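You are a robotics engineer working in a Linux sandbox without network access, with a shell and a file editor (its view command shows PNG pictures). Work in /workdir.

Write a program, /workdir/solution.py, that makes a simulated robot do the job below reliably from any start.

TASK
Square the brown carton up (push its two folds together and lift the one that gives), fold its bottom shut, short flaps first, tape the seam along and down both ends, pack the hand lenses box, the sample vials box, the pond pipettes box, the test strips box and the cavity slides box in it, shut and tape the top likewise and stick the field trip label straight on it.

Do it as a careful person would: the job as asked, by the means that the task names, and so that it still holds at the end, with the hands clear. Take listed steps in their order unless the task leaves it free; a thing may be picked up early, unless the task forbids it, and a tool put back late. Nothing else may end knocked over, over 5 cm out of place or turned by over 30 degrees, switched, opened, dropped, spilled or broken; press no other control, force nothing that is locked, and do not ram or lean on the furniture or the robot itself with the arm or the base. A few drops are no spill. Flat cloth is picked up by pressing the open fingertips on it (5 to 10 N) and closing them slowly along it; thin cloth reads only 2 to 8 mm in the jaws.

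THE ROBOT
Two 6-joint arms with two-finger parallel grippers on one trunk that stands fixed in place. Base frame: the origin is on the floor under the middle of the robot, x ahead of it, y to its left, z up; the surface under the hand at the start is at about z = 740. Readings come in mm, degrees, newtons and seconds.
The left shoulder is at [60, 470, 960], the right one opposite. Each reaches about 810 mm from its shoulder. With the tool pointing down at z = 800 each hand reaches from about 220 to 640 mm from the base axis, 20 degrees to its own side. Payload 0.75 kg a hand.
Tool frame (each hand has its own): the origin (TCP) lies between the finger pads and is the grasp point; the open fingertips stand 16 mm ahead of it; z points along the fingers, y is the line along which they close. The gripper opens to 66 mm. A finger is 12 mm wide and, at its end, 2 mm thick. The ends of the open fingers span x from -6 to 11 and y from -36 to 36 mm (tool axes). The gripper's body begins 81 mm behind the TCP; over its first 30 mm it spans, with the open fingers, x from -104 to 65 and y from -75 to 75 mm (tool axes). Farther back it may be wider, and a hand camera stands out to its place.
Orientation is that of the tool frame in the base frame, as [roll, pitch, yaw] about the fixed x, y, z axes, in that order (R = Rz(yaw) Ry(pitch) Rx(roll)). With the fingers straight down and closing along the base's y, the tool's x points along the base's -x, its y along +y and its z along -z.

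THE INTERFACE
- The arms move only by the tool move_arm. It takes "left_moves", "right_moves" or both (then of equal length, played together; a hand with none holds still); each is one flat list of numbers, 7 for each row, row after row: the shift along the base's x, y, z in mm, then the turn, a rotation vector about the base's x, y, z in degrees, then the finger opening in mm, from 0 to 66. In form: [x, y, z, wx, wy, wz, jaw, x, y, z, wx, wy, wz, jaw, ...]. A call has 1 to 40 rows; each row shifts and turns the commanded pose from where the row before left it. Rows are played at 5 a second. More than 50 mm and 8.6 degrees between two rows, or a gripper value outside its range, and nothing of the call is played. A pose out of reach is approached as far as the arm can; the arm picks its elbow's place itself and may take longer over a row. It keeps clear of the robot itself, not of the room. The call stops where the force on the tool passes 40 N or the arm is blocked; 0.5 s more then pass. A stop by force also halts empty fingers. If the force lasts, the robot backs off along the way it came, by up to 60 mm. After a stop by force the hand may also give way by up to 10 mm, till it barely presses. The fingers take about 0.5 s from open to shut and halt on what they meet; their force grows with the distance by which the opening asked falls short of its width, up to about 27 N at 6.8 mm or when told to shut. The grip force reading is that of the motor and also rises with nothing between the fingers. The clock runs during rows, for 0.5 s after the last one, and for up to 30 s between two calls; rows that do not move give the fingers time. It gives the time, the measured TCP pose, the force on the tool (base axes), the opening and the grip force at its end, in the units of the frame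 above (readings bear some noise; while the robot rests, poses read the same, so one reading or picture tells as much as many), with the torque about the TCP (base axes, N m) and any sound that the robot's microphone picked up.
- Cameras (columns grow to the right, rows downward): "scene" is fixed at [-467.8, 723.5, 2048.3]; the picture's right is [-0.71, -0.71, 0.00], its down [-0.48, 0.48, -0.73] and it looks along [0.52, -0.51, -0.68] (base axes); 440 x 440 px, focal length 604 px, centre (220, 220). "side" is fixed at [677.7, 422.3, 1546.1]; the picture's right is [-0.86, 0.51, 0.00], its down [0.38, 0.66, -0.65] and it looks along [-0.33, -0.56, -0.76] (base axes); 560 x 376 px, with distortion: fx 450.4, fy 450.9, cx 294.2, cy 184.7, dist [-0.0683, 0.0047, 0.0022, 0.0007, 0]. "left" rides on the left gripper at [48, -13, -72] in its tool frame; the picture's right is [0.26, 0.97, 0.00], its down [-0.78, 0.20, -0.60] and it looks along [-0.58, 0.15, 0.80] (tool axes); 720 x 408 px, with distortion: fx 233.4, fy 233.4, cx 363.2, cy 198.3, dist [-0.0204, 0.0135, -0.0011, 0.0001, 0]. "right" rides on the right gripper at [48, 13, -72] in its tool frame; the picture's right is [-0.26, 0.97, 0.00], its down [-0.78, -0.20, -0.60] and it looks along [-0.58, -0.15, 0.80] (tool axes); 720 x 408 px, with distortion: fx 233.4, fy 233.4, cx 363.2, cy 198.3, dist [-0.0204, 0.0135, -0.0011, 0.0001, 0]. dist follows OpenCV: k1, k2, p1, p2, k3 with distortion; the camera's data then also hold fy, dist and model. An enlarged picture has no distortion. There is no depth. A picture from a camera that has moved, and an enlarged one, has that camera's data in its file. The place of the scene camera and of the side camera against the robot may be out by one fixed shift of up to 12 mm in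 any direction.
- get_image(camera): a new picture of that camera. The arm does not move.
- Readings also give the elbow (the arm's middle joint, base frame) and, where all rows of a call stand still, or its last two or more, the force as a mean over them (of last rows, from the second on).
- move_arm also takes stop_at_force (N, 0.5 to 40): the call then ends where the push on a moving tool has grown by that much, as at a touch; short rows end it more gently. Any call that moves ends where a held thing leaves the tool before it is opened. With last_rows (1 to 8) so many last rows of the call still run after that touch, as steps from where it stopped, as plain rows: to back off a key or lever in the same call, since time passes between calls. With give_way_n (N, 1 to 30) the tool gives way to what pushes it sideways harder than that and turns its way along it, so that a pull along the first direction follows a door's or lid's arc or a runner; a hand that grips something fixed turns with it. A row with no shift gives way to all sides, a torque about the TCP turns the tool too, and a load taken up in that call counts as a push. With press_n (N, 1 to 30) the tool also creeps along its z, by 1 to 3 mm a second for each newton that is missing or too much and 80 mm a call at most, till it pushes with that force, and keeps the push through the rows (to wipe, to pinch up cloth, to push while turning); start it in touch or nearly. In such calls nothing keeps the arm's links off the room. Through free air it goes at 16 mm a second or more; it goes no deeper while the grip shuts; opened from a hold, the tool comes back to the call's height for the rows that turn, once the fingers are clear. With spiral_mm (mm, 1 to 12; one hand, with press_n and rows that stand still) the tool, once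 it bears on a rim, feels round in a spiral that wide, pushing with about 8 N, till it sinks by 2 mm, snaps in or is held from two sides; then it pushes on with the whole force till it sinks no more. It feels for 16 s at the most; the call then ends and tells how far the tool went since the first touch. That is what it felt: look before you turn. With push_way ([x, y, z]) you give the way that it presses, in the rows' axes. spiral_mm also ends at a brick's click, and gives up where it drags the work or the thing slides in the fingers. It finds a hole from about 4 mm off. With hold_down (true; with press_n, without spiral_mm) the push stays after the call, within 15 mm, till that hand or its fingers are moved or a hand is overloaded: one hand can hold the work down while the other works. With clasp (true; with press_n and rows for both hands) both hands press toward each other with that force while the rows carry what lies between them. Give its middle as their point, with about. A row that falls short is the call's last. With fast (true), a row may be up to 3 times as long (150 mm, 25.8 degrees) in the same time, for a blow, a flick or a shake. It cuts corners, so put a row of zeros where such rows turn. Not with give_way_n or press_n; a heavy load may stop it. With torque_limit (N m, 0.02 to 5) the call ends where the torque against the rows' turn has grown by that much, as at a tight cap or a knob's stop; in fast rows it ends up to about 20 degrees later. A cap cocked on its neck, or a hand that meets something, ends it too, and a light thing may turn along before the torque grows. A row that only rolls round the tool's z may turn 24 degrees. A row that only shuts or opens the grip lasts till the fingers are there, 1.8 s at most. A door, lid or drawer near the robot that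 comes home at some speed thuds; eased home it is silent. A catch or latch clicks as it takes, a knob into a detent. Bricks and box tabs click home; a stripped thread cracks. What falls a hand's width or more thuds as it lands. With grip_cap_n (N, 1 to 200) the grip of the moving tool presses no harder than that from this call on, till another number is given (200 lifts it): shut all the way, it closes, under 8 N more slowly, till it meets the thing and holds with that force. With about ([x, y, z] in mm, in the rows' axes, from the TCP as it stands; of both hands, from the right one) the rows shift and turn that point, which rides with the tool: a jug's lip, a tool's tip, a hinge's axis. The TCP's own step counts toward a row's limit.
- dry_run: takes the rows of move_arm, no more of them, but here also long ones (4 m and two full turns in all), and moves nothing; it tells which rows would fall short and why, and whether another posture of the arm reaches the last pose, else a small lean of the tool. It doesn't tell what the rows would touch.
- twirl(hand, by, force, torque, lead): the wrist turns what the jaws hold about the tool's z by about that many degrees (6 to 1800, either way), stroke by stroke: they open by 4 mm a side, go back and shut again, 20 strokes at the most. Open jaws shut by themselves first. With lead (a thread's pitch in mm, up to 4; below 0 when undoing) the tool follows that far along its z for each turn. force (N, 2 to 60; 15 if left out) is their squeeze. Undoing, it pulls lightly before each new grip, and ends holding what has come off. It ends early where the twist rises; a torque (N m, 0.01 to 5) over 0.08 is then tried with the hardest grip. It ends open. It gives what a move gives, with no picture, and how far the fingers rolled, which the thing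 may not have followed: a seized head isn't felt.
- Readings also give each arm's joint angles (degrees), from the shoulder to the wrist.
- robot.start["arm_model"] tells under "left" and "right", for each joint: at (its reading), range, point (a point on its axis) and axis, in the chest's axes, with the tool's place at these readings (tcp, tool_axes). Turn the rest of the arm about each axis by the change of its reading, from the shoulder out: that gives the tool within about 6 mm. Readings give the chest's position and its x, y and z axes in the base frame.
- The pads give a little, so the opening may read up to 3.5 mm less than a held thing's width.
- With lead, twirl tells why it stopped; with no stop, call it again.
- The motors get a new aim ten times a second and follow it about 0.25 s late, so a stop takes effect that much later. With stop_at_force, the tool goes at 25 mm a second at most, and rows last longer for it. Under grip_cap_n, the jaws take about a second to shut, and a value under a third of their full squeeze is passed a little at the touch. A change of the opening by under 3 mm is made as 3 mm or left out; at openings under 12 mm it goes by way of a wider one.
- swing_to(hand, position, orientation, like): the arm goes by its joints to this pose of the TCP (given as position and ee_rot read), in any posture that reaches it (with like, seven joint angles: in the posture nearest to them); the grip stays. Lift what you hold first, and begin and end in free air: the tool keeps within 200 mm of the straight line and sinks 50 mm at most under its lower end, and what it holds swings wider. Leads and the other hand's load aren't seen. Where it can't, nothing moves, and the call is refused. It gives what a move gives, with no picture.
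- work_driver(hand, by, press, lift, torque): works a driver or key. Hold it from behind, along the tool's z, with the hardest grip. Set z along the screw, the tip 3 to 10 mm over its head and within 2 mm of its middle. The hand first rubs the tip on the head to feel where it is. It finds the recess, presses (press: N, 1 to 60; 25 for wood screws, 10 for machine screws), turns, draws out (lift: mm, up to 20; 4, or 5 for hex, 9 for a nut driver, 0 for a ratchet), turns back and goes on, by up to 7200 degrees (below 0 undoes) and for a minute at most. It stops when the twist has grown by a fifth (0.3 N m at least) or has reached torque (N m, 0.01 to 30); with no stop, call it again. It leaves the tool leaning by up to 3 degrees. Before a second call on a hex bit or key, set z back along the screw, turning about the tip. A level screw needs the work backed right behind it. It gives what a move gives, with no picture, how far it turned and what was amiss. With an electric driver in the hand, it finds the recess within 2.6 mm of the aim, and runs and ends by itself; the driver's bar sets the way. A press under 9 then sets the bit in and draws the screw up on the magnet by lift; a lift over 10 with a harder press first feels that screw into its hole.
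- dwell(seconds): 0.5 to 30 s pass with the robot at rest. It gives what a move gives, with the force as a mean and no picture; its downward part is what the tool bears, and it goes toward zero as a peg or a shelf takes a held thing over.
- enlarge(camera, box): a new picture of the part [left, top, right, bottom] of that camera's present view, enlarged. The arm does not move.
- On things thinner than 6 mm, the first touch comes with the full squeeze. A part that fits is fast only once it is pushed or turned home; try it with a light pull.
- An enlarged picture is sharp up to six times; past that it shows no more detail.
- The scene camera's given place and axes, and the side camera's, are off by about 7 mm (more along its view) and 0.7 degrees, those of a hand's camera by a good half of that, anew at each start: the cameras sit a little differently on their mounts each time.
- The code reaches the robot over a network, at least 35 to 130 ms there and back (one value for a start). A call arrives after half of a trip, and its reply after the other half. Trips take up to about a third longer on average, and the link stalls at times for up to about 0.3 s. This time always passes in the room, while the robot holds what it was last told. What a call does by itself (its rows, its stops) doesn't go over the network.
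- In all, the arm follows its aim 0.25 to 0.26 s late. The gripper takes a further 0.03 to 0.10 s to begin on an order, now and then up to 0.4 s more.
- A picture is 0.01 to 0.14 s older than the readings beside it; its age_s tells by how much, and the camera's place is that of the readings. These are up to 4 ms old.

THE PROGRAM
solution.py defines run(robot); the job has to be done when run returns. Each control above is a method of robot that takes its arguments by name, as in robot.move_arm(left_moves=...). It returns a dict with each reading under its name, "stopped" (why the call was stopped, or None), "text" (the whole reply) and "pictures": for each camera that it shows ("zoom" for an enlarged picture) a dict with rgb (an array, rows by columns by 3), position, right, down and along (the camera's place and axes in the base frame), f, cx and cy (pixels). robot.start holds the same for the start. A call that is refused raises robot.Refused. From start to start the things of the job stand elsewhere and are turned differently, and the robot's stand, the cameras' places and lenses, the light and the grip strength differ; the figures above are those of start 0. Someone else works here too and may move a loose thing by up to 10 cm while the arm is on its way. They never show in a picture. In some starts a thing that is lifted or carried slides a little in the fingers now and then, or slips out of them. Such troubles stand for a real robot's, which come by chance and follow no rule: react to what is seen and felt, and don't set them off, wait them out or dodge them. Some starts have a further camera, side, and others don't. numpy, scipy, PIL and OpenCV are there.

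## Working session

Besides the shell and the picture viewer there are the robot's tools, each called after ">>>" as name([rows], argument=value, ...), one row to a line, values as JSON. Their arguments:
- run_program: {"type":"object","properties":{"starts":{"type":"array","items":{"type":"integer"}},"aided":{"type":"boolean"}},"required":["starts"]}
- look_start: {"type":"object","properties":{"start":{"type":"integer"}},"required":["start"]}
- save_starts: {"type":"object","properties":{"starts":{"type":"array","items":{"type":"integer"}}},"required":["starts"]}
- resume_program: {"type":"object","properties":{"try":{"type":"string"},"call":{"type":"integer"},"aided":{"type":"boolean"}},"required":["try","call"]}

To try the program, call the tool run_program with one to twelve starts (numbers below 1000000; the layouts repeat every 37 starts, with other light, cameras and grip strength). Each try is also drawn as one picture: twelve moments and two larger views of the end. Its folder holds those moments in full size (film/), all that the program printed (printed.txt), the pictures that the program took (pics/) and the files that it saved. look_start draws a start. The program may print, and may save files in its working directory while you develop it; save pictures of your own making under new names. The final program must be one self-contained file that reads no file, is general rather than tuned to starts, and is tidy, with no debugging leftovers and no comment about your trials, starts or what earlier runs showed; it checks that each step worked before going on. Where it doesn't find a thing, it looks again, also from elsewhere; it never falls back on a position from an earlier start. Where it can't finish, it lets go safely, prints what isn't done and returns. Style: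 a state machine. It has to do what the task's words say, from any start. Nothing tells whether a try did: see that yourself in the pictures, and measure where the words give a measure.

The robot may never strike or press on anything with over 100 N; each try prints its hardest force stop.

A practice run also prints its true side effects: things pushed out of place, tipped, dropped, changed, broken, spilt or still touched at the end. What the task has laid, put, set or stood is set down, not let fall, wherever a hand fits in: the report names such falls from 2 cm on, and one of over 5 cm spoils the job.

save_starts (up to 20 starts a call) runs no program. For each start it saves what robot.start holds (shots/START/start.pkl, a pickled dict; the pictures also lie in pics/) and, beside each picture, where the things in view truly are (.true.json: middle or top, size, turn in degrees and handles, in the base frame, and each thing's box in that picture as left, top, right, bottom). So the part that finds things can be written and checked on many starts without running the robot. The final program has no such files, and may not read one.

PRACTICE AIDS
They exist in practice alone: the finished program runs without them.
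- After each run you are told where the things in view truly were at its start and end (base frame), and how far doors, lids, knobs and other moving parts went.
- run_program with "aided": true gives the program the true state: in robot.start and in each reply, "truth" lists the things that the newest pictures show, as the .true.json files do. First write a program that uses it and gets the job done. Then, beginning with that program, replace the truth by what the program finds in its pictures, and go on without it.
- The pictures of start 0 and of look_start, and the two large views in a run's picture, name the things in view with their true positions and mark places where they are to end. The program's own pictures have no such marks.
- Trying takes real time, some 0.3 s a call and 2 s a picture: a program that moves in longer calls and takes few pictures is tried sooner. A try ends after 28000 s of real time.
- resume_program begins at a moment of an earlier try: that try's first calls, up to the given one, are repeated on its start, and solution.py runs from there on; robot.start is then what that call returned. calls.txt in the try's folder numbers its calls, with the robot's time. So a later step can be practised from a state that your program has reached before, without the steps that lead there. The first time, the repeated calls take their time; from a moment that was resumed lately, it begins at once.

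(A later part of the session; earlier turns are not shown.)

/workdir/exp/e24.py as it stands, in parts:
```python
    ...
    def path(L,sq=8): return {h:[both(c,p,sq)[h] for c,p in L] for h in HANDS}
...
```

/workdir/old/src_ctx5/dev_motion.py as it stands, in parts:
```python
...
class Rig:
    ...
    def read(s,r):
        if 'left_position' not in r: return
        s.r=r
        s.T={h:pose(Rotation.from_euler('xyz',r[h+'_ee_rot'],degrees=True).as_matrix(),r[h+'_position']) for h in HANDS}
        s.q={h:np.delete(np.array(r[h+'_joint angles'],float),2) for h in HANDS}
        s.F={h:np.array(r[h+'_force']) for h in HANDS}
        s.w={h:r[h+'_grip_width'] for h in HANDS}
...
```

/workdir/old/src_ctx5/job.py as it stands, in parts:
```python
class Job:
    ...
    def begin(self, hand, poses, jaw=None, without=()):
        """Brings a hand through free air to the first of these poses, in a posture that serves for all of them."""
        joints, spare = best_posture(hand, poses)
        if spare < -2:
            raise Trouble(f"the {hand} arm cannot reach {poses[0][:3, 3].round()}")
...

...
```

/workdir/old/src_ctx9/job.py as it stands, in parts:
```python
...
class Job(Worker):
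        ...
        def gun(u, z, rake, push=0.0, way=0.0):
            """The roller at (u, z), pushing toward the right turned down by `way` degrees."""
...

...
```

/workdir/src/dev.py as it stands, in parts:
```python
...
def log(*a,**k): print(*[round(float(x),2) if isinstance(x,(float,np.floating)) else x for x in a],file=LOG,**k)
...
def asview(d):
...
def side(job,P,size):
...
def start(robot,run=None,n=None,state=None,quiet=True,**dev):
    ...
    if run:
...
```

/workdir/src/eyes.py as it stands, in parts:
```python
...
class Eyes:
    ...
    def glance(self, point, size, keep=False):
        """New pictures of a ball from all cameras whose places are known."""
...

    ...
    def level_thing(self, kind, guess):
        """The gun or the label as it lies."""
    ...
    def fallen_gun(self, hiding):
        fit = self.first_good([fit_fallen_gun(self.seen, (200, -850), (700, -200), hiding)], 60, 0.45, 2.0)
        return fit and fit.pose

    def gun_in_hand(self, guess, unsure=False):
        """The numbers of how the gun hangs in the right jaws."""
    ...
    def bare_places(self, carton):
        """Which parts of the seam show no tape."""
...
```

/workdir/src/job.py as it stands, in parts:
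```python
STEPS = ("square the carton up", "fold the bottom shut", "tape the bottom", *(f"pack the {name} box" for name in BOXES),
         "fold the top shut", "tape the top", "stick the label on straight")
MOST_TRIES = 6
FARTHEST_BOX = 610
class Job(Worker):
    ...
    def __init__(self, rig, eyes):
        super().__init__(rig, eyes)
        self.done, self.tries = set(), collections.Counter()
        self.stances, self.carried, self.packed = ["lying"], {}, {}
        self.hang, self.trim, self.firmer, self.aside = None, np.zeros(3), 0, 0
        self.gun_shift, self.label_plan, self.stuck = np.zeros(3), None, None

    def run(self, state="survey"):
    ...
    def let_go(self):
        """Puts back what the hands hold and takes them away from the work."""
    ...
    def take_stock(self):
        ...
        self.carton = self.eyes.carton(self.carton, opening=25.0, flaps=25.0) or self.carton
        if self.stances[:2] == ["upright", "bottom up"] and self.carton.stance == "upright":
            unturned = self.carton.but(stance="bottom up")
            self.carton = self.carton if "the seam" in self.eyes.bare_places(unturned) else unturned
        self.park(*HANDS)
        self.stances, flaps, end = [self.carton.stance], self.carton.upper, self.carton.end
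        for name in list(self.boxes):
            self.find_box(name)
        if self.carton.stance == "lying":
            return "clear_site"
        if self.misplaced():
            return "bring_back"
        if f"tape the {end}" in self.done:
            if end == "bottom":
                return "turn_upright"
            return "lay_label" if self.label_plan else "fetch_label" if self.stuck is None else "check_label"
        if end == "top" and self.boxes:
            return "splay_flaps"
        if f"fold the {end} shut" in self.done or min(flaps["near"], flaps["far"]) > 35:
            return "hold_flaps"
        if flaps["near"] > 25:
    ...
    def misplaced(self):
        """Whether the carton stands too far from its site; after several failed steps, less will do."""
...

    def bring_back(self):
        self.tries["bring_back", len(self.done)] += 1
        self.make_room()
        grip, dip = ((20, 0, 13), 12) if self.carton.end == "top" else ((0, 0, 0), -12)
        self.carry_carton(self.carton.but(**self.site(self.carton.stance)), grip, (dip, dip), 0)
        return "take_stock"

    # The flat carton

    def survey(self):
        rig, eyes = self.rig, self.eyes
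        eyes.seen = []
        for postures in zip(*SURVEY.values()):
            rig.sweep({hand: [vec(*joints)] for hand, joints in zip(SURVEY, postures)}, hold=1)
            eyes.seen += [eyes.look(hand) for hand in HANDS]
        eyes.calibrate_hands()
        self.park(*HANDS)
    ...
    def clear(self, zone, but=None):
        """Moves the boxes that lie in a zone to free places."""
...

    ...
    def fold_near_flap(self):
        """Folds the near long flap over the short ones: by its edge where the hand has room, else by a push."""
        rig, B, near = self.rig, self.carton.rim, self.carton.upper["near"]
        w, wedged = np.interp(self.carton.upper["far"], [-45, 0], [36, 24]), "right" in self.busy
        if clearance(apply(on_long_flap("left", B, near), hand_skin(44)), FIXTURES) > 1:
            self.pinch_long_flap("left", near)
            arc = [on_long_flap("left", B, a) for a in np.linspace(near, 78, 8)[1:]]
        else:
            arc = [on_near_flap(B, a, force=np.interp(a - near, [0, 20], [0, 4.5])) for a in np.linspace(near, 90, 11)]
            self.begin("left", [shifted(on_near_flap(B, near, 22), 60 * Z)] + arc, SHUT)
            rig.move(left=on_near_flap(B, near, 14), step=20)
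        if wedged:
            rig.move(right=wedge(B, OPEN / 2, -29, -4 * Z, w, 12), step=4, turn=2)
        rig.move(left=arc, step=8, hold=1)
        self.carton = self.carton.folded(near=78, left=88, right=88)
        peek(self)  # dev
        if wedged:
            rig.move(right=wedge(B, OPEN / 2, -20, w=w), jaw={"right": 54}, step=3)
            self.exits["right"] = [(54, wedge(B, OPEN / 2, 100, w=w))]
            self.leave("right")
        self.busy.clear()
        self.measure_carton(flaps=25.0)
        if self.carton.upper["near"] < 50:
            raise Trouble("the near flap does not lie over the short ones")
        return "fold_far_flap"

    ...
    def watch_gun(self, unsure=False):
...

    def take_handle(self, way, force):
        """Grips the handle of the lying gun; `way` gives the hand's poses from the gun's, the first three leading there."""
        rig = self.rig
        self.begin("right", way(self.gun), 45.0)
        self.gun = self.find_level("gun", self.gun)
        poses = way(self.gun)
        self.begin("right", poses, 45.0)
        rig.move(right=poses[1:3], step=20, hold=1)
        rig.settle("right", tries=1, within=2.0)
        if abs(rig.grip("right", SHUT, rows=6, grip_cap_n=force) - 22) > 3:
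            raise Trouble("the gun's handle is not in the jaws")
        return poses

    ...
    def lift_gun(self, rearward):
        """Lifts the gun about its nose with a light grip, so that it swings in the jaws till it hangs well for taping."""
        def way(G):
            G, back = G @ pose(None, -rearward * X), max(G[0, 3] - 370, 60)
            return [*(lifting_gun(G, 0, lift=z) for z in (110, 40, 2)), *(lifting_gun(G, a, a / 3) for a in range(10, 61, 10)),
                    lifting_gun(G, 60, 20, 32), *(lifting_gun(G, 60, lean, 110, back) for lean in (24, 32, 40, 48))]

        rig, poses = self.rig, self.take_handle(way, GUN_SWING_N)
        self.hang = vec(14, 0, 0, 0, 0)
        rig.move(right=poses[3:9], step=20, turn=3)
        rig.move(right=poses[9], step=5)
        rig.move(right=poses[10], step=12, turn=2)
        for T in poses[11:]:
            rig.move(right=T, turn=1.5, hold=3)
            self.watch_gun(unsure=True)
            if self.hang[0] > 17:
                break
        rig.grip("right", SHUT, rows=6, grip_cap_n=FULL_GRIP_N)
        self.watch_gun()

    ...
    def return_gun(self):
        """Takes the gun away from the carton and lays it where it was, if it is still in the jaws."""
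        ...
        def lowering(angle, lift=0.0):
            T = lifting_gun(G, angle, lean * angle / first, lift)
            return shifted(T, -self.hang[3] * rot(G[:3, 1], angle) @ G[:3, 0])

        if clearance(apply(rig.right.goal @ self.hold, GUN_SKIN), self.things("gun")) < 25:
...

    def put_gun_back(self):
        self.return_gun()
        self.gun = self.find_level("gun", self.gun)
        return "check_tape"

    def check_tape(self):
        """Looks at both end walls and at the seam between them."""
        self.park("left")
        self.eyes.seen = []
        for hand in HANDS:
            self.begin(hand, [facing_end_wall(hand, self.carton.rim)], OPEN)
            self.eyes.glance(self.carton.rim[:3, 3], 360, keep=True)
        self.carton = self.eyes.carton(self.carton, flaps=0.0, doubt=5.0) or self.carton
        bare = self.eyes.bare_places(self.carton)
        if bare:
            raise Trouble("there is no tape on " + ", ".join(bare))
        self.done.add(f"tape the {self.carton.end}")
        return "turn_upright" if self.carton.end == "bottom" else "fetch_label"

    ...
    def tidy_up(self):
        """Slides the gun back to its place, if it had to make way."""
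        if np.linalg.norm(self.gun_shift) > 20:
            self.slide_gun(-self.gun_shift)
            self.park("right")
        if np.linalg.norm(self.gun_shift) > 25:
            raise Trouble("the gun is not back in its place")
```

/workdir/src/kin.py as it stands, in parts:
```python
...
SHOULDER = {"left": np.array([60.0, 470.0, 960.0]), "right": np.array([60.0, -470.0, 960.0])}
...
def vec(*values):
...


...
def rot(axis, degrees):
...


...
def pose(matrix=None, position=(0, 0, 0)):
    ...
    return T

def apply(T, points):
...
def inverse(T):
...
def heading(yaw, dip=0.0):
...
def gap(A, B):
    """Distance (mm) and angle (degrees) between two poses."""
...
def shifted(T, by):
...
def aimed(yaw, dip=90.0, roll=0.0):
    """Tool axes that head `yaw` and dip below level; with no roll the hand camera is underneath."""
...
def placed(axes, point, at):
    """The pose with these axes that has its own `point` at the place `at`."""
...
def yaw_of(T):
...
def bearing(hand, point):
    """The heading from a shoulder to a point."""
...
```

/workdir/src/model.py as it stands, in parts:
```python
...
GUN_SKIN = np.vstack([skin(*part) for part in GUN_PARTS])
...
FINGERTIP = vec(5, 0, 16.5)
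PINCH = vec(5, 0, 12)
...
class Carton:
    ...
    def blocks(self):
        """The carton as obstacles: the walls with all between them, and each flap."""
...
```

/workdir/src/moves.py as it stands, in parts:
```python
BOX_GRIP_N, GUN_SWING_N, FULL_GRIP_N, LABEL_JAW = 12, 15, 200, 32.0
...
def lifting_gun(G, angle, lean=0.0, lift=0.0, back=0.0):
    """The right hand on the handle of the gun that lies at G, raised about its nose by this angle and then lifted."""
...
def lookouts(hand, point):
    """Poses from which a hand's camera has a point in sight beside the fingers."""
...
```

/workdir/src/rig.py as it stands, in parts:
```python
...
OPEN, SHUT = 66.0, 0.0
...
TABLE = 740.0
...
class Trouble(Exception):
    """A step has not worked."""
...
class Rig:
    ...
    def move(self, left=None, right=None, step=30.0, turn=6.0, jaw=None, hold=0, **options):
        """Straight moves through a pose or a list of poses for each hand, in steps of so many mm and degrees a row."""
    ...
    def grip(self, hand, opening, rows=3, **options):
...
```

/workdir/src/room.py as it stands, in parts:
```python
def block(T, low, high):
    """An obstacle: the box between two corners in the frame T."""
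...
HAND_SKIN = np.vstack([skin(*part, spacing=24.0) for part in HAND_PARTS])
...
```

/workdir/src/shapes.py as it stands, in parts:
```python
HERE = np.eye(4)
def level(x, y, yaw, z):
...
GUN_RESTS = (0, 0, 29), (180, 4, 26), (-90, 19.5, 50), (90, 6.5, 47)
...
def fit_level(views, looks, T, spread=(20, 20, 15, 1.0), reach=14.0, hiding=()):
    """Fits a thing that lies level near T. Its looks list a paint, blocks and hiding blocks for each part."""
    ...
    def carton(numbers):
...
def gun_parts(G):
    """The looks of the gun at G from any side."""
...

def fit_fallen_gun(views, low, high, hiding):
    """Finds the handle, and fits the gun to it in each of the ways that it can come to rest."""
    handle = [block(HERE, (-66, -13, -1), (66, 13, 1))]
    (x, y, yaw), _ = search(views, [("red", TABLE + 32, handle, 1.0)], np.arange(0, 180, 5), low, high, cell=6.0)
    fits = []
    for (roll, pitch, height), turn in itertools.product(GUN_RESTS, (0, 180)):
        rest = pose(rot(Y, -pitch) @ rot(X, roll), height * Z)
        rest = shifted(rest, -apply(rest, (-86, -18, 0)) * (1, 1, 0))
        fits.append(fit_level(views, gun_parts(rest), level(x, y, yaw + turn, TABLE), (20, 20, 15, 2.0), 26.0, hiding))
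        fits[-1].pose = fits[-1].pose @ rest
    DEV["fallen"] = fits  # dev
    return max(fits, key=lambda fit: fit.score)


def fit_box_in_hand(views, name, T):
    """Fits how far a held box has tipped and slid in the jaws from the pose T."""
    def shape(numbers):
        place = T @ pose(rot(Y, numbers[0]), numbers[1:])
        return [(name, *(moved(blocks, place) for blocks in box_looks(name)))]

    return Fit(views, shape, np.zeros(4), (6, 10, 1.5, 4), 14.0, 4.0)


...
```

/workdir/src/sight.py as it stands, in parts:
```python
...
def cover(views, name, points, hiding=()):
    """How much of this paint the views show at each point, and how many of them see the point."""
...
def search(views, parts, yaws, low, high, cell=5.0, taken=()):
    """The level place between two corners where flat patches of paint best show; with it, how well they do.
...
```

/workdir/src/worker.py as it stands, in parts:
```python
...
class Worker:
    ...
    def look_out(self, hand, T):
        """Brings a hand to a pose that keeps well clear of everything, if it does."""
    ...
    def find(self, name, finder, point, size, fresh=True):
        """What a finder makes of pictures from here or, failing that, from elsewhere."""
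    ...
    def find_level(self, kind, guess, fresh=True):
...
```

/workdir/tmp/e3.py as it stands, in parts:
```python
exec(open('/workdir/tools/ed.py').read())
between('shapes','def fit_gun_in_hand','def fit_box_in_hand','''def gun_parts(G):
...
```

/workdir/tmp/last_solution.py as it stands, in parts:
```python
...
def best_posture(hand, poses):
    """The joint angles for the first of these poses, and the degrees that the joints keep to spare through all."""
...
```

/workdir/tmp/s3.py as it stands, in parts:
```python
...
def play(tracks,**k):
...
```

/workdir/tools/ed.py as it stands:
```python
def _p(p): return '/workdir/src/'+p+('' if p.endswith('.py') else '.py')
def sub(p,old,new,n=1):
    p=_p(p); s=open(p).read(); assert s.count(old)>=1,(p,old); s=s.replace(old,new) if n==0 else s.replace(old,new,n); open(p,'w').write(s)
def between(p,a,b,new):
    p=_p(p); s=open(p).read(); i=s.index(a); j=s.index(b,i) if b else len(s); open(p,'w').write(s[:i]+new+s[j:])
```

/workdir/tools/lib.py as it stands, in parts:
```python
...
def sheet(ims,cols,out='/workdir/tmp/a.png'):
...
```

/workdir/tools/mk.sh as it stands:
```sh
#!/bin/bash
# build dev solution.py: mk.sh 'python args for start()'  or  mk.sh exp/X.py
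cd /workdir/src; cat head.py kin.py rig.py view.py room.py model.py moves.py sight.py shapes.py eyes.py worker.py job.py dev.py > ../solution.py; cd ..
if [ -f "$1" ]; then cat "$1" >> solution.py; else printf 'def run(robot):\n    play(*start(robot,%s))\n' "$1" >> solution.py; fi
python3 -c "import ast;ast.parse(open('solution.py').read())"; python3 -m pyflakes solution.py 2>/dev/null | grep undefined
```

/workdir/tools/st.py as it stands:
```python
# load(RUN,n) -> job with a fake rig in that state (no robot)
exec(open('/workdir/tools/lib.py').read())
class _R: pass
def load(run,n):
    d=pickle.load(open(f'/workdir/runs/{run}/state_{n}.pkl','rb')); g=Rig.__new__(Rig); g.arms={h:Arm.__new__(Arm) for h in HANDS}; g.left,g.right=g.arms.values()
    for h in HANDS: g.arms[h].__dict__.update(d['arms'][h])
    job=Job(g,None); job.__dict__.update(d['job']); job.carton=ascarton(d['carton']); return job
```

```bash
cd /workdir && cp -r src old/src_ctx14a && cat > tmp/e1.py <<'E'
exec(open('/workdir/tools/ed.py').read())
between('shapes','def fit_fallen_gun','def fit_box_in_hand','''def fit_fallen_gun(views, low, high, hiding):
    """Finds the two likeliest places of the handle, and fits the gun to them in each way that it can come to rest."""
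    handle, taken, fits = [block(HERE, (-66, -13, -1), (66, 13, 1))], list(hiding), []
    for _ in range(2):
        (x, y, yaw), _ = search(views, [("red", TABLE + 32, handle, 1.0)], np.arange(0, 180, 5), low, high, 6.0, taken)
        taken.append(block(level(x, y, yaw, TABLE), (-70, -30, 0), (70, 30, 50)))
        for (roll, pitch, height), turn in itertools.product(GUN_RESTS, (0, 180)):
            rest = pose(rot(Y, -pitch) @ rot(X, roll), height * Z)
            rest = shifted(rest, -apply(rest, (-86, -18, 0)) * (1, 1, 0))
            fits.append(fit_level(views, gun_parts(rest), level(x, y, yaw + turn, TABLE), (20, 20, 15, 2.0), 26.0, hiding))
            fits[-1].pose = fits[-1].pose @ rest
    DEV["fallen"] = fits  # dev
    return max(fits, key=lambda fit: fit.hits * fit.share)


''')
sub('eyes','(200, -850), (700, -200), hiding)], 60, 0.45, 2.0)','(180, -900), (720, 60), hiding)], 120, 0.42, 2.0)')
sub('job','''"stick the label on straight")
''','''"stick the label on straight", "put the tape gun back")
''')
sub('job','''        self.gun_shift, self.label_plan, self.stuck = np.zeros(3), None, None
''','''        self.gun_place, self.gun_shift, self.unchecked_tape = None, np.zeros(3), False
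        self.label_plan, self.stuck = None, None
''')
sub('job','''        if self.carton.stance == "lying":
            return "clear_site"
        if self.misplaced():
            return "bring_back"
''','''        if self.gun_place is not None:
            return "recover_gun"
        if self.carton.stance == "lying":
            return "clear_site"
        if self.misplaced():
            return "bring_back"
        if self.unchecked_tape:
            return "check_tape"
''')
sub('job','''    # The flat carton
''','''    def find_fallen_gun(self, point):
        self.eyes.seen = []
        for _ in itertools.islice((T for T in lookouts("right", point) if self.look_out("right", T)), 2):
            self.eyes.glance(point, 640, keep=True)
        self.gun = self.find("gun", lambda: self.eyes.fallen_gun(self.carton.blocks()), point, 640, fresh=False)

    def topple_gun(self):
        """Pushes a gun that stands on its edge over onto its plate."""
        G = self.gun
        at = apply(G, (38, 9, 0)) * (1, 1, 0) + (TABLE + 84) * Z
        way = [placed(aimed(bearing("right", at), 80), FINGERTIP, at + out * G[:3, 2] + up * Z)
               for out, up in ((62, 60), (62, 0), (-45, 0), (-45, 60))]
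        self.begin("right", way, SHUT)
        self.rig.move(right=way[1:], step=10)

    def hoist_gun(self):
        """Lifts a gun that lies flat, either way up, with a light grip till it hangs from the jaws."""
        up = np.sign(self.gun[2, 2])
        hang = vec(-90 * up, 0, 0, 0, 5 * up - 5)
        T = self.gun @ inverse(gun_in_hand(*hang))
        top = placed(T[:3, :3], PINCH, SHOULDER["right"] * (1, 1, 0) + 400 * heading(bearing("right", T[:3, 3])) + (TABLE + 290) * Z)
        self.take_handle(lambda G: [shifted(T, z * Z) for z in (110, 40, 2)] + [top], GUN_SWING_N, look=False)
        self.gun, self.hang = self.gun_place, hang * (0.25, 1, 1, 1, 1)
        self.rig.move(right=[shifted(T, 60 * Z), top], step=12, hold=3)
        self.rig.grip("right", SHUT, rows=6, grip_cap_n=FULL_GRIP_N)
        self.watch_gun(unsure=True)

    def recover_gun(self):
        """Sees to it that the gun lies in its place again, also if it has slipped from the jaws."""
        for _ in range(4):
            self.eyes.glance(self.gun_place[:3, 3], 400)
            if self.gun_is_back(self.eyes.level_thing("gun", self.gun_place)):
                return "take_stock"
            self.find_fallen_gun((self.gun[:3, 3] + vec(430, -400, TABLE)) / 2)
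            self.find_fallen_gun(self.gun[:3, 3])
            log("   fallen", self.gun[:3, 3], yaw_of(self.gun), self.gun[:3, 2], self.eyes.last.hits, self.eyes.last.share)  # dev
            if self.gun_is_back(self.gun):
                return "take_stock"
            if abs(self.gun[2, 2]) < 0.5:
                self.topple_gun()
            else:
                self.hoist_gun()
                self.return_gun()
        raise Trouble("the gun is not back in its place")

    # The flat carton
''')
sub('job','''    def take_handle(self, way, force):
        """Grips the handle of the lying gun; `way` gives the hand's poses from the gun's, the first three leading there."""
        rig = self.rig
        self.begin("right", way(self.gun), 45.0)
        self.gun = self.find_level("gun", self.gun)
        poses''','''    def take_handle(self, way, force, look=True):
        """Grips the handle of the lying gun; `way` gives the hand's poses from the gun's, the first three leading there."""
        rig = self.rig
        if look:
            self.begin("right", way(self.gun), 45.0)
            self.gun = self.find_level("gun", self.gun)
        poses''')
sub('job','''        self.hang = vec(14, 0, 0, 0, 0)
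''','''        self.gun_place, self.hang = self.gun, vec(14, 0, 0, 0, 0)
''')
sub('job','''        self.busy.clear()
        return "put_gun_back"
''','''        self.busy.clear()
        self.unchecked_tape = True
        return "put_gun_back"
''')
sub('job','''            return shifted(T, -self.hang[3] * rot(G[:3, 1], angle) @ G[:3, 0])
''','''            return shifted(T, -G[:3, :3] @ rot(Y, angle) @ vec(self.hang[3], 0, self.hang[4]))
''')
sub('job','''    def put_gun_back(self):
        self.return_gun()
        self.gun = self.find_level("gun", self.gun)
        return "check_tape"
''','''    def gun_is_back(self, G):
        if G is not None and np.all(np.less(gap(G, self.gun_place), (30, 15))):
            self.gun, self.gun_place = G, None
        return self.gun_place is None

    def put_gun_back(self):
        self.return_gun()
        self.eyes.glance(self.gun[:3, 3], 400)
        return "check_tape" if self.gun_is_back(self.eyes.level_thing("gun", self.gun)) else "take_stock"
''')
sub('job','''        bare = self.eyes.bare_places(self.carton)
''','''        bare, self.unchecked_tape = self.eyes.bare_places(self.carton), False
''')
sub('job','''            raise Trouble("the gun is not back in its place")
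''' ,'''            raise Trouble("the gun is not back in its place")
''',0) if 0 else None
s=open('/workdir/src/job.py').read().rstrip('\n')+'\n        self.done.add("put the tape gun back")\n'
open('/workdir/src/job.py','w').write(s)
E
python3 tmp/e1.py; python3 tmp/s4.py | grep -v '^   '; cat exp/slow.py; grep -n "==" runs/123_start6/log.txt | tail; grep -n "def aimed" -A8 src/kin.py; grep -n "def heading" -A12 src/kin.py
```

```text
123_start6 range(340, 344) ['left', 'right', None, None] [ 482.1 -418.   790. ] -81.4693804511607 [1.  0.1 0. ] 174 0.61 [1.6 2.  0.3 1.5] 
123_start6 range(345, 349) ['left', 'right', None, None] [ 481.9 -419.4  790. ] -81.99303119936921 [1.  0.1 0. ] 282 0.48 [1.2 1.3 0.3 1.1] 
123_start6 [346, 347] ['right', None] [ 483.4 -421.7  790. ] -80.56559017446075 [1.  0.2 0. ] 134 0.6 [2.1 2.  0.8 1.8] 
123_start6 [351, 352] ['right', None] [ 480.1 -417.3  790. ] -81.23314655876766 [1.  0.2 0. ] 79 0.75 [2.  3.6 1.  1.9] 
123_start6 [346, 347, 351, 352] ['right', None, 'right', None] [ 420.3 -241.7  787. ] 129.3470279685545 [0.8 0.6 0. ] 106 0.34 [1.9 2.6 1.9 1.9] 
119_start6 range(305, 313) [None, None, 'left', 'right', None, None] [ 546.  -440.5  766. ] -79.5981836128986 [ 0.  -0.1 -1. ] 477 0.74 [0.7 0.9 0.3 0.8] 
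119_start6 range(315, 345) ['left', None, None, 'left', None, None, 'left', None] [ 545.3 -441.6  766. ] -79.91862541161528 [ 0.  -0.1 -1. ] 266 0.37 [1.  1.1 0.3 1.1] 
123_start6 range(219, 223) ['left', 'right', None, None] [ 400.3 -616.2  769. ] -6.266606464217852 [0. 0. 1.] 344 0.51 [0.9 0.7 0.2 0.9] 
123_start6 [220, 221] ['right', None] [ 400.6 -616.   769. ] -7.006182937767444 [0. 0. 1.] 199 0.61 [1.2 0.8 0.2 1.2] 
def run(robot):
    job,state=start(robot,'123_start6',297,quiet=False)
    g=job.rig
    try: job.return_gun()
    except Trouble as t: log(t); log(g.reply['text'])
    side(job,(440,-620,760),500); job.eyes.look('right'); job.eyes.look('scene'); log(job.eyes.T().get('red tape gun'))
42:== tape_right_wall 277 t399
58:== put_gun_back 297 t432
62:== take_stock 299 t0
70:== hold_flaps 330 t0
72:== check_flaps 335 t474
75:== fetch_gun 338 t0
87:== take_stock 363 t0
95:== hold_flaps 394 t0
97:== check_flaps 399 t540
100:== fetch_gun 402 t0
123:def aimed(yaw, dip=90.0, roll=0.0):
124-    """Tool axes that head `yaw` and dip below level; with no roll the hand camera is underneath."""
125-    return frame(heading(yaw, dip), x=-heading(yaw, dip - 90)) @ rot(Z, roll)
126-
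127-
128-def placed(axes, point, at):
129-    """The pose with these axes that has its own `point` at the place `at`."""
130-    return pose(axes, np.asarray(at, float) - axes @ np.asarray(point, float))
131-
57:def heading(yaw, dip=0.0):
58-    a, d = np.radians(yaw), np.radians(dip)
59-    return vec(np.cos(a) * np.cos(d), np.sin(a) * np.cos(d), -np.sin(d))
60-
61-
62-def wrap(degrees, period=360.0):
63-    return (degrees + period / 2) % period - period / 2
64-
65-
66-def forward(hand, q):
67-    """Tool pose, elbow and wrist for six joint angles."""
68-    s = SIDE[hand]
69-    R = rot(Z, s * q[0]) @ rot(Y, q[1])
```

```bash
cd /workdir && cat > tmp/s5.py <<'E'
exec(open('/workdir/tools/st.py').read())
def views(run,ns): return [asview(pickle.load(open(f'runs/{run}/pics/v{n:04d}.pkl','rb'))) for n in ns if os.path.exists(f'runs/{run}/pics/v{n:04d}.pkl')]
V=views('123_start6',[346,347,351,352]); f=fit_fallen_gun(V,(200,-850),(700,-200),[])
for g in DEV['fallen']: print(g.guess,g.numbers,g.hits,round(g.share,2))
xs,ys=np.arange(200,700,2.),np.arange(-850,-100,2.)
P=np.array([(x,y,TABLE+32) for x in xs for y in ys]); s,w=cover(V,'red',P); im=(s*w/(w+.3)).reshape(len(xs),-1)
sheet([cv2.resize(v.rgb,(400,300)) for v in V]+[cv2.resize(np.dstack([im*255]*3).astype('uint8'),(400,300))],3)
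E
python3 tmp/s5.py
```

```text
[ 482. -328.  140.  740.] [ 485.5 -340.1  125.6  740. ] 105 0.24
[ 482. -328.  -40.  740.] [ 475.3 -327.2  -44.3  739.6] 110 0.19
[ 482. -328.  140.  740.] [ 487.1 -329.   128.8  740.3] 81 0.25
[ 482. -328.  -40.  740.] [ 492.1 -338.4  -62.6  740.6] 102 0.3
[ 482. -328.  140.  740.] [ 462.9 -324.8  135.6  739.9] 112 0.28
[ 482. -328.  -40.  740.] [ 487.6 -336.9  -45.1  739.8] 58 0.2
[ 482. -328.  140.  740.] [ 473.2 -306.2  129.3  740.3] 106 0.34
[ 482. -328.  -40.  740.] [ 485.3 -320.4  -51.3  740.1] 109 0.2
[ 464. -460.  100.  740.] [ 476.3 -461.9   93.6  740. ] 56 0.1
[ 464. -460.  -80.  740.] [ 480.5 -423.6  -99.1  740.2] 36 0.05
[ 464. -460.  100.  740.] [ 482.3 -464.4   86.2  740.3] 20 0.06
[ 464. -460.  -80.  740.] [ 483.3 -451.8  -74.3  740.4] 34 0.09
[ 464. -460.  100.  740.] [ 470.2 -469.3   92.7  739.9] 31 0.06
[ 464. -460.  -80.  740.] [ 455.  -433.9  -88.5  740. ] 17 0.05
[ 464. -460.  100.  740.] [ 472.2 -410.2  111.7  740.7] 33 0.1
[ 464. -460.  -80.  740.] [ 481.2 -441.6  -84.7  740.5] 41 0.06
```

View /workdir/tmp/a.png

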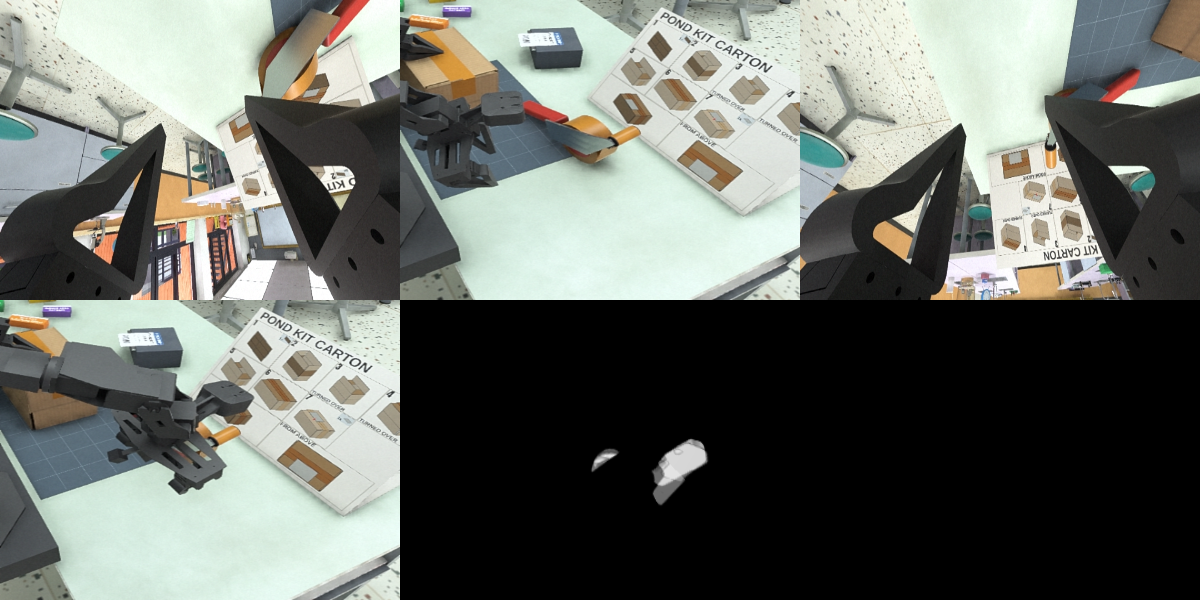

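```bash
cd /workdir && cat > tmp/e1.py <<'E'
exec(open('/workdir/tools/ed.py').read())
between('shapes','def fit_fallen_gun','def fit_box_in_hand','''def fit_fallen_gun(views, low, high, hiding):
    """Finds the handle, and fits the gun to it in each of the ways that it can come to rest."""
    handle, fits = [block(HERE, (-66, -13, -1), (66, 13, 1))], []
    (x, y, yaw), _ = search(views, [("red", TABLE + 32, handle, 1.0)], np.arange(0, 180, 5), low, high, 6.0, hiding)
    for (roll, pitch, height), turn in itertools.product(GUN_RESTS, (0, 30, 150, 180, 210, 330)):
        rest = pose(rot(Y, -pitch) @ rot(X, roll), height * Z)
        rest = shifted(rest, -apply(rest, (-86, -18, 0)) * (1, 1, 0))
        fits.append(fit_level(views, gun_parts(rest), level(x, y, yaw + turn, TABLE), (20, 20, 15, 2.0), 26.0, hiding))
        fits[-1].pose = fits[-1].pose @ rest
    DEV["fallen"] = fits  # dev
    return max(fits, key=lambda fit: fit.hits * fit.share)


''')
E
python3 tmp/e1.py; python3 tmp/s4.py | grep -v '^   '
cat > exp/drop.py <<'E'
def run(robot):
    job,state=start(robot,'123_start6',297,stop='take_stock',halt=3)
    g=job.rig; job.gun_place=job.gun; job.unchecked_tape=True
    lean=max(job.hang[0]+20,20); first=90+job.hang[0]-lean
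    T=lifting_gun(job.gun,first,lean,70)
    job.begin('right',[shifted(T,DROP)],without=['gun'])
    g.grip('right',45); g.grip('right',45)
    side(job,(440,-520,760),700); log(job.eyes.T().get('red tape gun'))
    job.let_go()
    play(job,'recover_gun')
    side(job,(440,-520,760),700); log(job.eyes.T().get('red tape gun'))
DROP=vec(30,120,0)
E
tools/mk.sh exp/drop.py
```

```text
123_start6 range(340, 344) ['left', 'right', None, None] [ 482.1 -418.   790. ] -81.4693804511607 [1.  0.1 0. ] 174 0.61 [1.6 2.  0.3 1.5] 
123_start6 range(345, 349) ['left', 'right', None, None] [ 481.6 -419.3  790. ] -82.17228586463412 [1.  0.1 0. ] 286 0.49 [1.2 1.3 0.3 1.1] 
123_start6 [346, 347] ['right', None] [ 483.4 -421.7  790. ] -80.56559017446075 [1.  0.2 0. ] 134 0.6 [2.1 2.  0.8 1.8] 
123_start6 [351, 352] ['right', None] [ 480.1 -417.3  790. ] -81.23314655876766 [1.  0.2 0. ] 79 0.75 [2.  3.6 1.  1.9] 
123_start6 [346, 347, 351, 352] ['right', None, 'right', None] [ 483.2 -422.1  790. ] -80.94693853722143 [1.  0.2 0. ] 207 0.64 [1.6 1.9 0.6 1.7] 
119_start6 range(305, 313) [None, None, 'left', 'right', None, None] [ 545.9 -440.6  766. ] -79.67890006578041 [ 0.  -0.1 -1. ] 477 0.74 [0.7 0.9 0.3 0.8] 
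119_start6 range(315, 345) ['left', None, None, 'left', None, None, 'left', None] [ 545.3 -441.6  766. ] -79.91862541161528 [ 0.  -0.1 -1. ] 266 0.37 [1.  1.1 0.3 1.1] 
123_start6 range(219, 223) ['left', 'right', None, None] [ 400.3 -616.1  769. ] -6.270377744195881 [0. 0. 1.] 353 0.53 [0.9 0.7 0.2 0.9] 
123_start6 [220, 221] ['right', None] [ 400.6 -616.   769. ] -7.041094020446341 [0. 0. 1.] 199 0.61 [1.2 0.8 0.2 1.2] 
```

>>> resume_program(try="123_start6", call=297, aided=true)

```text
start 6: the program ran to its end; ended at 495 s after 46 calls; force stops 0; side effects: none; picture: runs/127_start6/film.png
truly, at the start (base frame, mm): brown carton middle [358.0, -195.0, 743.0], turned -96.0 degrees; hand lenses box middle [368.0, 31.0, 756.0], turned 90.0 degrees; brown carton inside top [319.0, -191.0, 815.0], turned -96.0 degrees; sample vials box middle [491.0, 51.0, 757.0], turned 72.0 degrees; pond pipettes box middle [417.0, 201.0, 754.0], turned 137.0 degrees; test strips box middle [288.0, 131.0, 753.0], turned 90.0 degrees; cavity slides box middle [293.0, 253.0, 751.0], turned -77.0 degrees; field trip label middle [598.0, -88.0, 815.0], turned -112.0 degrees; brown carton left wall middle [362.0, -160.0, 750.0], turned to 2.0 degrees (shut 90.0, open 0.0); brown carton left top flap middle [439.0, -169.0, 750.0], turned to 0.0 degrees (shut 90.0, open 0.0); brown carton left bottom flap middle [285.0, -152.0, 750.0], turned to 0.0 degrees (shut 90.0, open 0.0); brown carton front top flap middle [439.0, -204.0, 743.0], turned to 0.0 degrees (shut 90.0, open 0.0); brown carton front bottom flap middle [277.0, -186.0, 743.0], turned to 0.0 degrees (shut 90.0, open 0.0); brown carton back wall middle [342.0, -334.0, 752.0], turned to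 178.0 degrees (shut 90.0, open 0.0); brown carton back top flap middle [423.0, -344.0, 752.0], turned to 0.0 degrees (shut 90.0, open 0.0); brown carton back bottom flap middle [262.0, -325.0, 752.0], turned to 0.0 degrees (shut 90.0, open 0.0)
truly, at the end (base frame, mm): brown carton middle [250.0, -156.0, 858.0], turned -88.0 degrees; hand lenses box middle [351.0, 353.0, 756.0], turned 159.0 degrees; brown carton inside top [322.0, -154.0, 898.0], turned -88.0 degrees; sample vials box middle [513.0, 355.0, 757.0], turned 166.0 degrees; pond pipettes box middle [417.0, 201.0, 754.0], turned 137.0 degrees; test strips box middle [513.0, 233.0, 753.0], turned 153.0 degrees; cavity slides box middle [293.0, 253.0, 751.0], turned -77.0 degrees; field trip label middle [598.0, -88.0, 815.0], turned -112.0 degrees; red tape gun middle [400.0, -614.0, 769.0], turned -6.0 degrees; brown carton right wall middle [325.0, -264.0, 858.0], turned to 87.3 degrees (shut 90.0, open 0.0); brown carton right top flap middle [325.0, -264.0, 781.0], turned to -0.0 degrees (shut 90.0, open 0.0); brown carton right bottom flap middle [325.0, -228.0, 900.0], turned to 89.9 degrees (shut 90.0, open 0.0); carton leaflet middle [712.0, -498.0, 873.0], turned -85.0 degrees
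truly, parts that move: brown carton left wall turns from 90 (shut) to 0 (open) degrees: 2 at the start, 2 to 87.3 on the way, 87.3 at the end; brown carton left top flap turns from 90 (shut) to 0 (open) degrees: 0 at the start, 0 to 0 on the way, 0 at the end; brown carton left bottom flap turns from 90 (shut) to 0 (open) degrees: 0 at the start, 0 to 89.9 on the way, 89.9 at the end; brown carton front top flap turns from 90 (shut) to 0 (open) degrees: 0 at the start, 0 to 0.8 on the way, 0.8 at the end; brown carton front bottom flap turns from 90 (shut) to 0 (open) degrees: 0 at the start, 0 to 90.2 on the way, 90.2 at the end; brown carton back wall turns from 90 (shut) to 0 (open) degrees: 178 at the start, 92.7 to 178 on the way, 92.7 at the end; brown carton back top flap turns from 90 (shut) to 0 (open) degrees: 0 at the start, 0 to 0.3 on the way, 0.3 at the end; brown carton back bottom flap turns from 90 (shut) to 0 (open) degrees: 0 at the start, 0 to 89.6 on the way, 89.6 at the end
```

```bash
cd /workdir && cat runs/127_start6/log.txt runs/127_start6/printed.txt
```

```text
None
== recover_gun 306 t448
   red tape gun #309 Rscsi 325 0.97 d0.8 [ 354.5 -575.1  769.   -26. ] | err [-0.5  0.1  0.   0.6] 
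   fallen [ 354.8 -575.1  769. ] -26.32 [0. 0. 1.] 797 0.57
   hang #334 Rscsi 281 0.50 d0.6 [-6.1  0.2  0.6 10.4  3. ] | true [-5.5  0.1] roller err [-4.8  0.2  4. ]
   red tape gun #342 Rscsi 322 0.93 d0.9 [ 395.2 -616.9  769.    -6.1] | err [ 0.6 -0.3  0.   0.4] 
== take_stock 342 t0
{'name': 'red tape gun', 'centre': array([ 394.6, -616.6,  769. ]), 'size': [307.0, 125.0, 58.0], 'yaw': np.float64(-6.511348605917913), 'tilt': 0, 'foot_top_z': [740.0, 798.0], 'handles': array([[ 300.5, -622.7,  769. ]])}
```

```bash
cd /workdir && cat > exp/drop.py <<'E'
def run(robot):
    job,state=start(robot,'123_start6',297,stop='take_stock',halt=3)
    g=job.rig; job.gun_place=job.gun; job.unchecked_tape=True
    for k,(roll,yaw,at,ang) in enumerate([(165,-70,(420,-420),50),(90,-60,(430,-440),30),(-90,-20,(380,-500),30)]):
        if k: job.lift_gun(4)
        G=pose(rot(Z,yaw)@rot(Y,ang)@rot(X,roll),(*at,0)); G=shifted(G,Z*(TABLE+15-apply(G,GUN_SKIN)[:,2].min()))
        try: job.begin('right',[G@inverse(job.hold)],without=['gun'])
        except Trouble as t: log('no',t); job.return_gun(); continue
        g.grip('right',60); g.grip('right',60)
        job.let_go()
        side(job,(440,-520,760),500); log('DROPPED',job.eyes.T().get('red tape gun'))
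        play(job,'recover_gun')
        side(job,(440,-520,760),500); log(job.eyes.T().get('red tape gun'))
E
tools/mk.sh exp/drop.py
```

```text
(no output)
```

>>> resume_program(try="123_start6", call=297, aided=true)

```text
start 6: the program crashed; ended at 471 s after 31 calls; force stops 0; side effects: none; picture: runs/128_start6/film.png
truly, at the start (base frame, mm): brown carton middle [358.0, -195.0, 743.0], turned -96.0 degrees; hand lenses box middle [368.0, 31.0, 756.0], turned 90.0 degrees; brown carton inside top [319.0, -191.0, 815.0], turned -96.0 degrees; sample vials box middle [491.0, 51.0, 757.0], turned 72.0 degrees; pond pipettes box middle [417.0, 201.0, 754.0], turned 137.0 degrees; test strips box middle [288.0, 131.0, 753.0], turned 90.0 degrees; cavity slides box middle [293.0, 253.0, 751.0], turned -77.0 degrees; field trip label middle [598.0, -88.0, 815.0], turned -112.0 degrees; brown carton left wall middle [362.0, -160.0, 750.0], turned to 2.0 degrees (shut 90.0, open 0.0); brown carton left top flap middle [439.0, -169.0, 750.0], turned to 0.0 degrees (shut 90.0, open 0.0); brown carton left bottom flap middle [285.0, -152.0, 750.0], turned to 0.0 degrees (shut 90.0, open 0.0); brown carton front top flap middle [439.0, -204.0, 743.0], turned to 0.0 degrees (shut 90.0, open 0.0); brown carton front bottom flap middle [277.0, -186.0, 743.0], turned to 0.0 degrees (shut 90.0, open 0.0); brown carton back wall middle [342.0, -334.0, 752.0], turned to 178.0 degrees (shut 90.0, open 0.0); brown carton back top flap middle [423.0, -344.0, 752.0], turned to 0.0 degrees (shut 90.0, open 0.0); brown carton back bottom flap middle [262.0, -325.0, 752.0], turned to 0.0 degrees (shut 90.0, open 0.0)
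truly, at the end (base frame, mm): brown carton middle [246.0, -98.0, 858.0], turned -75.0 degrees; hand lenses box middle [351.0, 353.0, 756.0], turned 159.0 degrees; brown carton inside top [315.0, -80.0, 898.0], turned -75.0 degrees; sample vials box middle [513.0, 355.0, 757.0], turned 166.0 degrees; pond pipettes box middle [417.0, 201.0, 754.0], turned 137.0 degrees; test strips box middle [513.0, 233.0, 753.0], turned 153.0 degrees; cavity slides box middle [293.0, 253.0, 751.0], turned -77.0 degrees; field trip label middle [598.0, -88.0, 815.0], turned -112.0 degrees; brown carton right wall middle [343.0, -186.0, 858.0], turned to 87.3 degrees (shut 90.0, open 0.0); brown carton right bottom flap middle [335.0, -152.0, 900.0], turned to 89.9 degrees (shut 90.0, open 0.0); red tape gun middle [428.0, -303.0, 769.0], turned -32.0 degrees; brown carton right top flap middle [343.0, -186.0, 781.0], turned to 0.0 degrees (shut 90.0, open 0.0); brown carton back bottom flap middle [352.0, -77.0, 904.0], turned to 89.6 degrees (shut 90.0, open 0.0); brown carton front bottom flap middle [280.0, -89.0, 904.0], turned to 90.2 degrees (shut 90.0, open 0.0); brown carton back wall middle [386.0, -68.0, 858.0], turned to 92.7 degrees (shut 90.0, open 0.0); brown carton left bottom flap middle [296.0, -15.0, 900.0], turned to 89.9 degrees (shut 90.0, open 0.0)
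truly, parts that move: brown carton left wall turns from 90 (shut) to 0 (open) degrees: 2 at the start, 2 to 87.3 on the way, 87.3 at the end; brown carton left top flap turns from 90 (shut) to 0 (open) degrees: 0 at the start, 0 to 0 on the way, 0 at the end; brown carton left bottom flap turns from 90 (shut) to 0 (open) degrees: 0 at the start, 0 to 89.9 on the way, 89.9 at the end; brown carton front top flap turns from 90 (shut) to 0 (open) degrees: 0 at the start, 0 to 0.8 on the way, 0.8 at the end; brown carton front bottom flap turns from 90 (shut) to 0 (open) degrees: 0 at the start, 0 to 90.2 on the way, 90.2 at the end; brown carton back wall turns from 90 (shut) to 0 (open) degrees: 178 at the start, 92.7 to 178 on the way, 92.7 at the end; brown carton back top flap turns from 90 (shut) to 0 (open) degrees: 0 at the start, 0 to 0.3 on the way, 0.3 at the end; brown carton back bottom flap turns from 90 (shut) to 0 (open) degrees: 0 at the start, 0 to 89.6 on the way, 89.6 at the end
recover_gun: the right hand has no free way
Traceback (most recent call last):
  File "solution.py", line 2789, in run
    if k: job.lift_gun(4)
          ~~~~~~~~~~~~^^^
  File "solution.py", line 2381, in lift_gun
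    rig, poses = self.rig, self.take_handle(way, GUN_SWING_N)
                           ~~~~~~~~~~~~~~~~^^^^^^^^^^^^^^^^^^
  File "solution.py", line 2353, in take_handle
    self.begin("right", way(self.gun), 45.0)
    ~~~~~~~~~~^^^^^^^^^^^^^^^^^^^^^^^^^^^^^^
  File "solution.py", line 1572, in begin
    raise Trouble(f"the {hand} arm cannot reach {poses[0][:3, 3].round()}")
<run_path>.Trouble: the right arm cannot reach [ 370. -251.  866.]
```

```bash
cd /workdir && cat runs/128_start6/log.txt runs/128_start6/printed.txt
```

```text
DROPPED {'name': 'red tape gun', 'centre': array([ 425.4, -305.8,  769. ]), 'size': [307.0, 125.0, 58.0], 'yaw': np.float64(-32.51134860591791), 'tilt': 176, 'foot_top_z': [728.0, 809.0], 'handles': array([[ 355.9, -241.2,  763. ]])}
== recover_gun 307 t0
   red tape gun #310 Rscsi 11 0.05 d9.6 NONE | true [ 425.4 -305.8  769. ] -32.51 176
   fallen [ 426.1 -305.4  766. ] -30.75 [ 0.1 -0.  -1. ] 199 0.58
!! TROUBLE recover_gun 326 the right hand has no free way
   PEEK 327 Bb=90 Bw=93 Fb=90 Lb=90 Rb=90 Rt=0 Rw=87
== take_stock 327 t0
{'name': 'red tape gun', 'centre': array([ 425.4, -305.8,  769. ]), 'size': [307.0, 125.0, 58.0], 'yaw': np.float64(-32.51134860591791), 'tilt': 176, 'foot_top_z': [728.0, 809.0], 'handles': array([[ 355.9, -241.2,  763. ]])}
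recover_gun: the right hand has no free way
Traceback (most recent call last):
  File "solution.py", line 2789, in run
    if k: job.lift_gun(4)
          ~~~~~~~~~~~~^^^
  File "solution.py", line 2381, in lift_gun
    rig, poses = self.rig, self.take_handle(way, GUN_SWING_N)
                           ~~~~~~~~~~~~~~~~^^^^^^^^^^^^^^^^^^
  File "solution.py", line 2353, in take_handle
    self.begin("right", way(self.gun), 45.0)
    ~~~~~~~~~~^^^^^^^^^^^^^^^^^^^^^^^^^^^^^^
  File "solution.py", line 1572, in begin
    raise Trouble(f"the {hand} arm cannot reach {poses[0][:3, 3].round()}")
<run_path>.Trouble: the right arm cannot reach [ 370. -251.  866.]
```

```bash
cd /workdir && cat > exp/drop.py <<'E'
def run(robot):
    job,state=start(robot,'123_start6',297,stop='check_tape',halt=3)
    g=job.rig; job.gun_place=job.gun; job.unchecked_tape=True
    for k,(roll,yaw,at,ang) in enumerate([(175,-70,(450,-520),25),(90,-60,(430,-500),15),(-90,-20,(380,-520),-5)]):
        if k: job.lift_gun(4)
        G=pose(rot(Z,yaw)@rot(Y,ang)@rot(X,roll),(*at,0)); G=shifted(G,Z*(TABLE+10-apply(G,GUN_SKIN)[:,2].min()))
        for dang in (0,10,20,30):
            G=pose(rot(Z,yaw)@rot(Y,ang+dang)@rot(X,roll),(*at,0)); G=shifted(G,Z*(TABLE+10-apply(G,GUN_SKIN)[:,2].min()))
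            T=G@inverse(job.hold)
            if best_posture('right',[T])[1]>0 and apply(T,HAND_SKIN)[:,2].min()>TABLE+25: break
        try: job.begin('right',[T],without=['gun'])
        except Trouble as t: log('no',t); job.return_gun(); continue
        g.grip('right',60); g.grip('right',60)
        side(job,(440,-520,760),500); log('DROPPED',dang,job.eyes.T().get('red tape gun'))
        play(job,'take_stock')
        side(job,(440,-520,760),500); log(job.eyes.T().get('red tape gun'))
E
tools/mk.sh exp/drop.py
```

```text
(no output)
```

>>> resume_program(try="123_start6", call=297, aided=true)

```text
start 6: the program ran to its end; ended at 632 s after 149 calls; force stops 0; side effects: none; picture: runs/129_start6/film.png
truly, at the start (base frame, mm): brown carton middle [358.0, -195.0, 743.0], turned -96.0 degrees; hand lenses box middle [368.0, 31.0, 756.0], turned 90.0 degrees; brown carton inside top [319.0, -191.0, 815.0], turned -96.0 degrees; sample vials box middle [491.0, 51.0, 757.0], turned 72.0 degrees; pond pipettes box middle [417.0, 201.0, 754.0], turned 137.0 degrees; test strips box middle [288.0, 131.0, 753.0], turned 90.0 degrees; cavity slides box middle [293.0, 253.0, 751.0], turned -77.0 degrees; field trip label middle [598.0, -88.0, 815.0], turned -112.0 degrees; brown carton left wall middle [362.0, -160.0, 750.0], turned to 2.0 degrees (shut 90.0, open 0.0); brown carton left top flap middle [439.0, -169.0, 750.0], turned to 0.0 degrees (shut 90.0, open 0.0); brown carton left bottom flap middle [285.0, -152.0, 750.0], turned to 0.0 degrees (shut 90.0, open 0.0); brown carton front top flap middle [439.0, -204.0, 743.0], turned to 0.0 degrees (shut 90.0, open 0.0); brown carton front bottom flap middle [277.0, -186.0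, 743.0], turned to 0.0 degrees (shut 90.0, open 0.0); brown carton back wall middle [342.0, -334.0, 752.0], turned to 178.0 degrees (shut 90.0, open 0.0); brown carton back top flap middle [423.0, -344.0, 752.0], turned to 0.0 degrees (shut 90.0, open 0.0); brown carton back bottom flap middle [262.0, -325.0, 752.0], turned to 0.0 degrees (shut 90.0, open 0.0)
truly, at the end (base frame, mm): brown carton middle [250.0, -156.0, 858.0], turned -88.0 degrees; hand lenses box middle [351.0, 353.0, 756.0], turned 159.0 degrees; brown carton inside top [322.0, -154.0, 898.0], turned -88.0 degrees; sample vials box middle [513.0, 355.0, 757.0], turned 166.0 degrees; pond pipettes box middle [417.0, 201.0, 754.0], turned 137.0 degrees; test strips box middle [513.0, 233.0, 753.0], turned 153.0 degrees; cavity slides box middle [293.0, 253.0, 751.0], turned -77.0 degrees; field trip label middle [598.0, -88.0, 815.0], turned -112.0 degrees; red tape gun middle [404.0, -617.0, 769.0], turned -5.0 degrees; brown carton right wall middle [325.0, -264.0, 858.0], turned to 87.3 degrees (shut 90.0, open 0.0); brown carton right top flap middle [325.0, -264.0, 781.0], turned to -0.0 degrees (shut 90.0, open 0.0); carton leaflet middle [712.0, -498.0, 873.0], turned -85.0 degrees
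truly, parts that move: brown carton left wall turns from 90 (shut) to 0 (open) degrees: 2 at the start, 2 to 87.3 on the way, 87.3 at the end; brown carton left top flap turns from 90 (shut) to 0 (open) degrees: 0 at the start, 0 to 0 on the way, 0 at the end; brown carton left bottom flap turns from 90 (shut) to 0 (open) degrees: 0 at the start, 0 to 89.9 on the way, 89.9 at the end; brown carton front top flap turns from 90 (shut) to 0 (open) degrees: 0 at the start, 0 to 0.8 on the way, 0.8 at the end; brown carton front bottom flap turns from 90 (shut) to 0 (open) degrees: 0 at the start, 0 to 90.2 on the way, 90.2 at the end; brown carton back wall turns from 90 (shut) to 0 (open) degrees: 178 at the start, 92.7 to 178 on the way, 92.7 at the end; brown carton back top flap turns from 90 (shut) to 0 (open) degrees: 0 at the start, 0 to 0.3 on the way, 0.3 at the end; brown carton back bottom flap turns from 90 (shut) to 0 (open) degrees: 0 at the start, 0 to 89.6 on the way, 89.6 at the end
```

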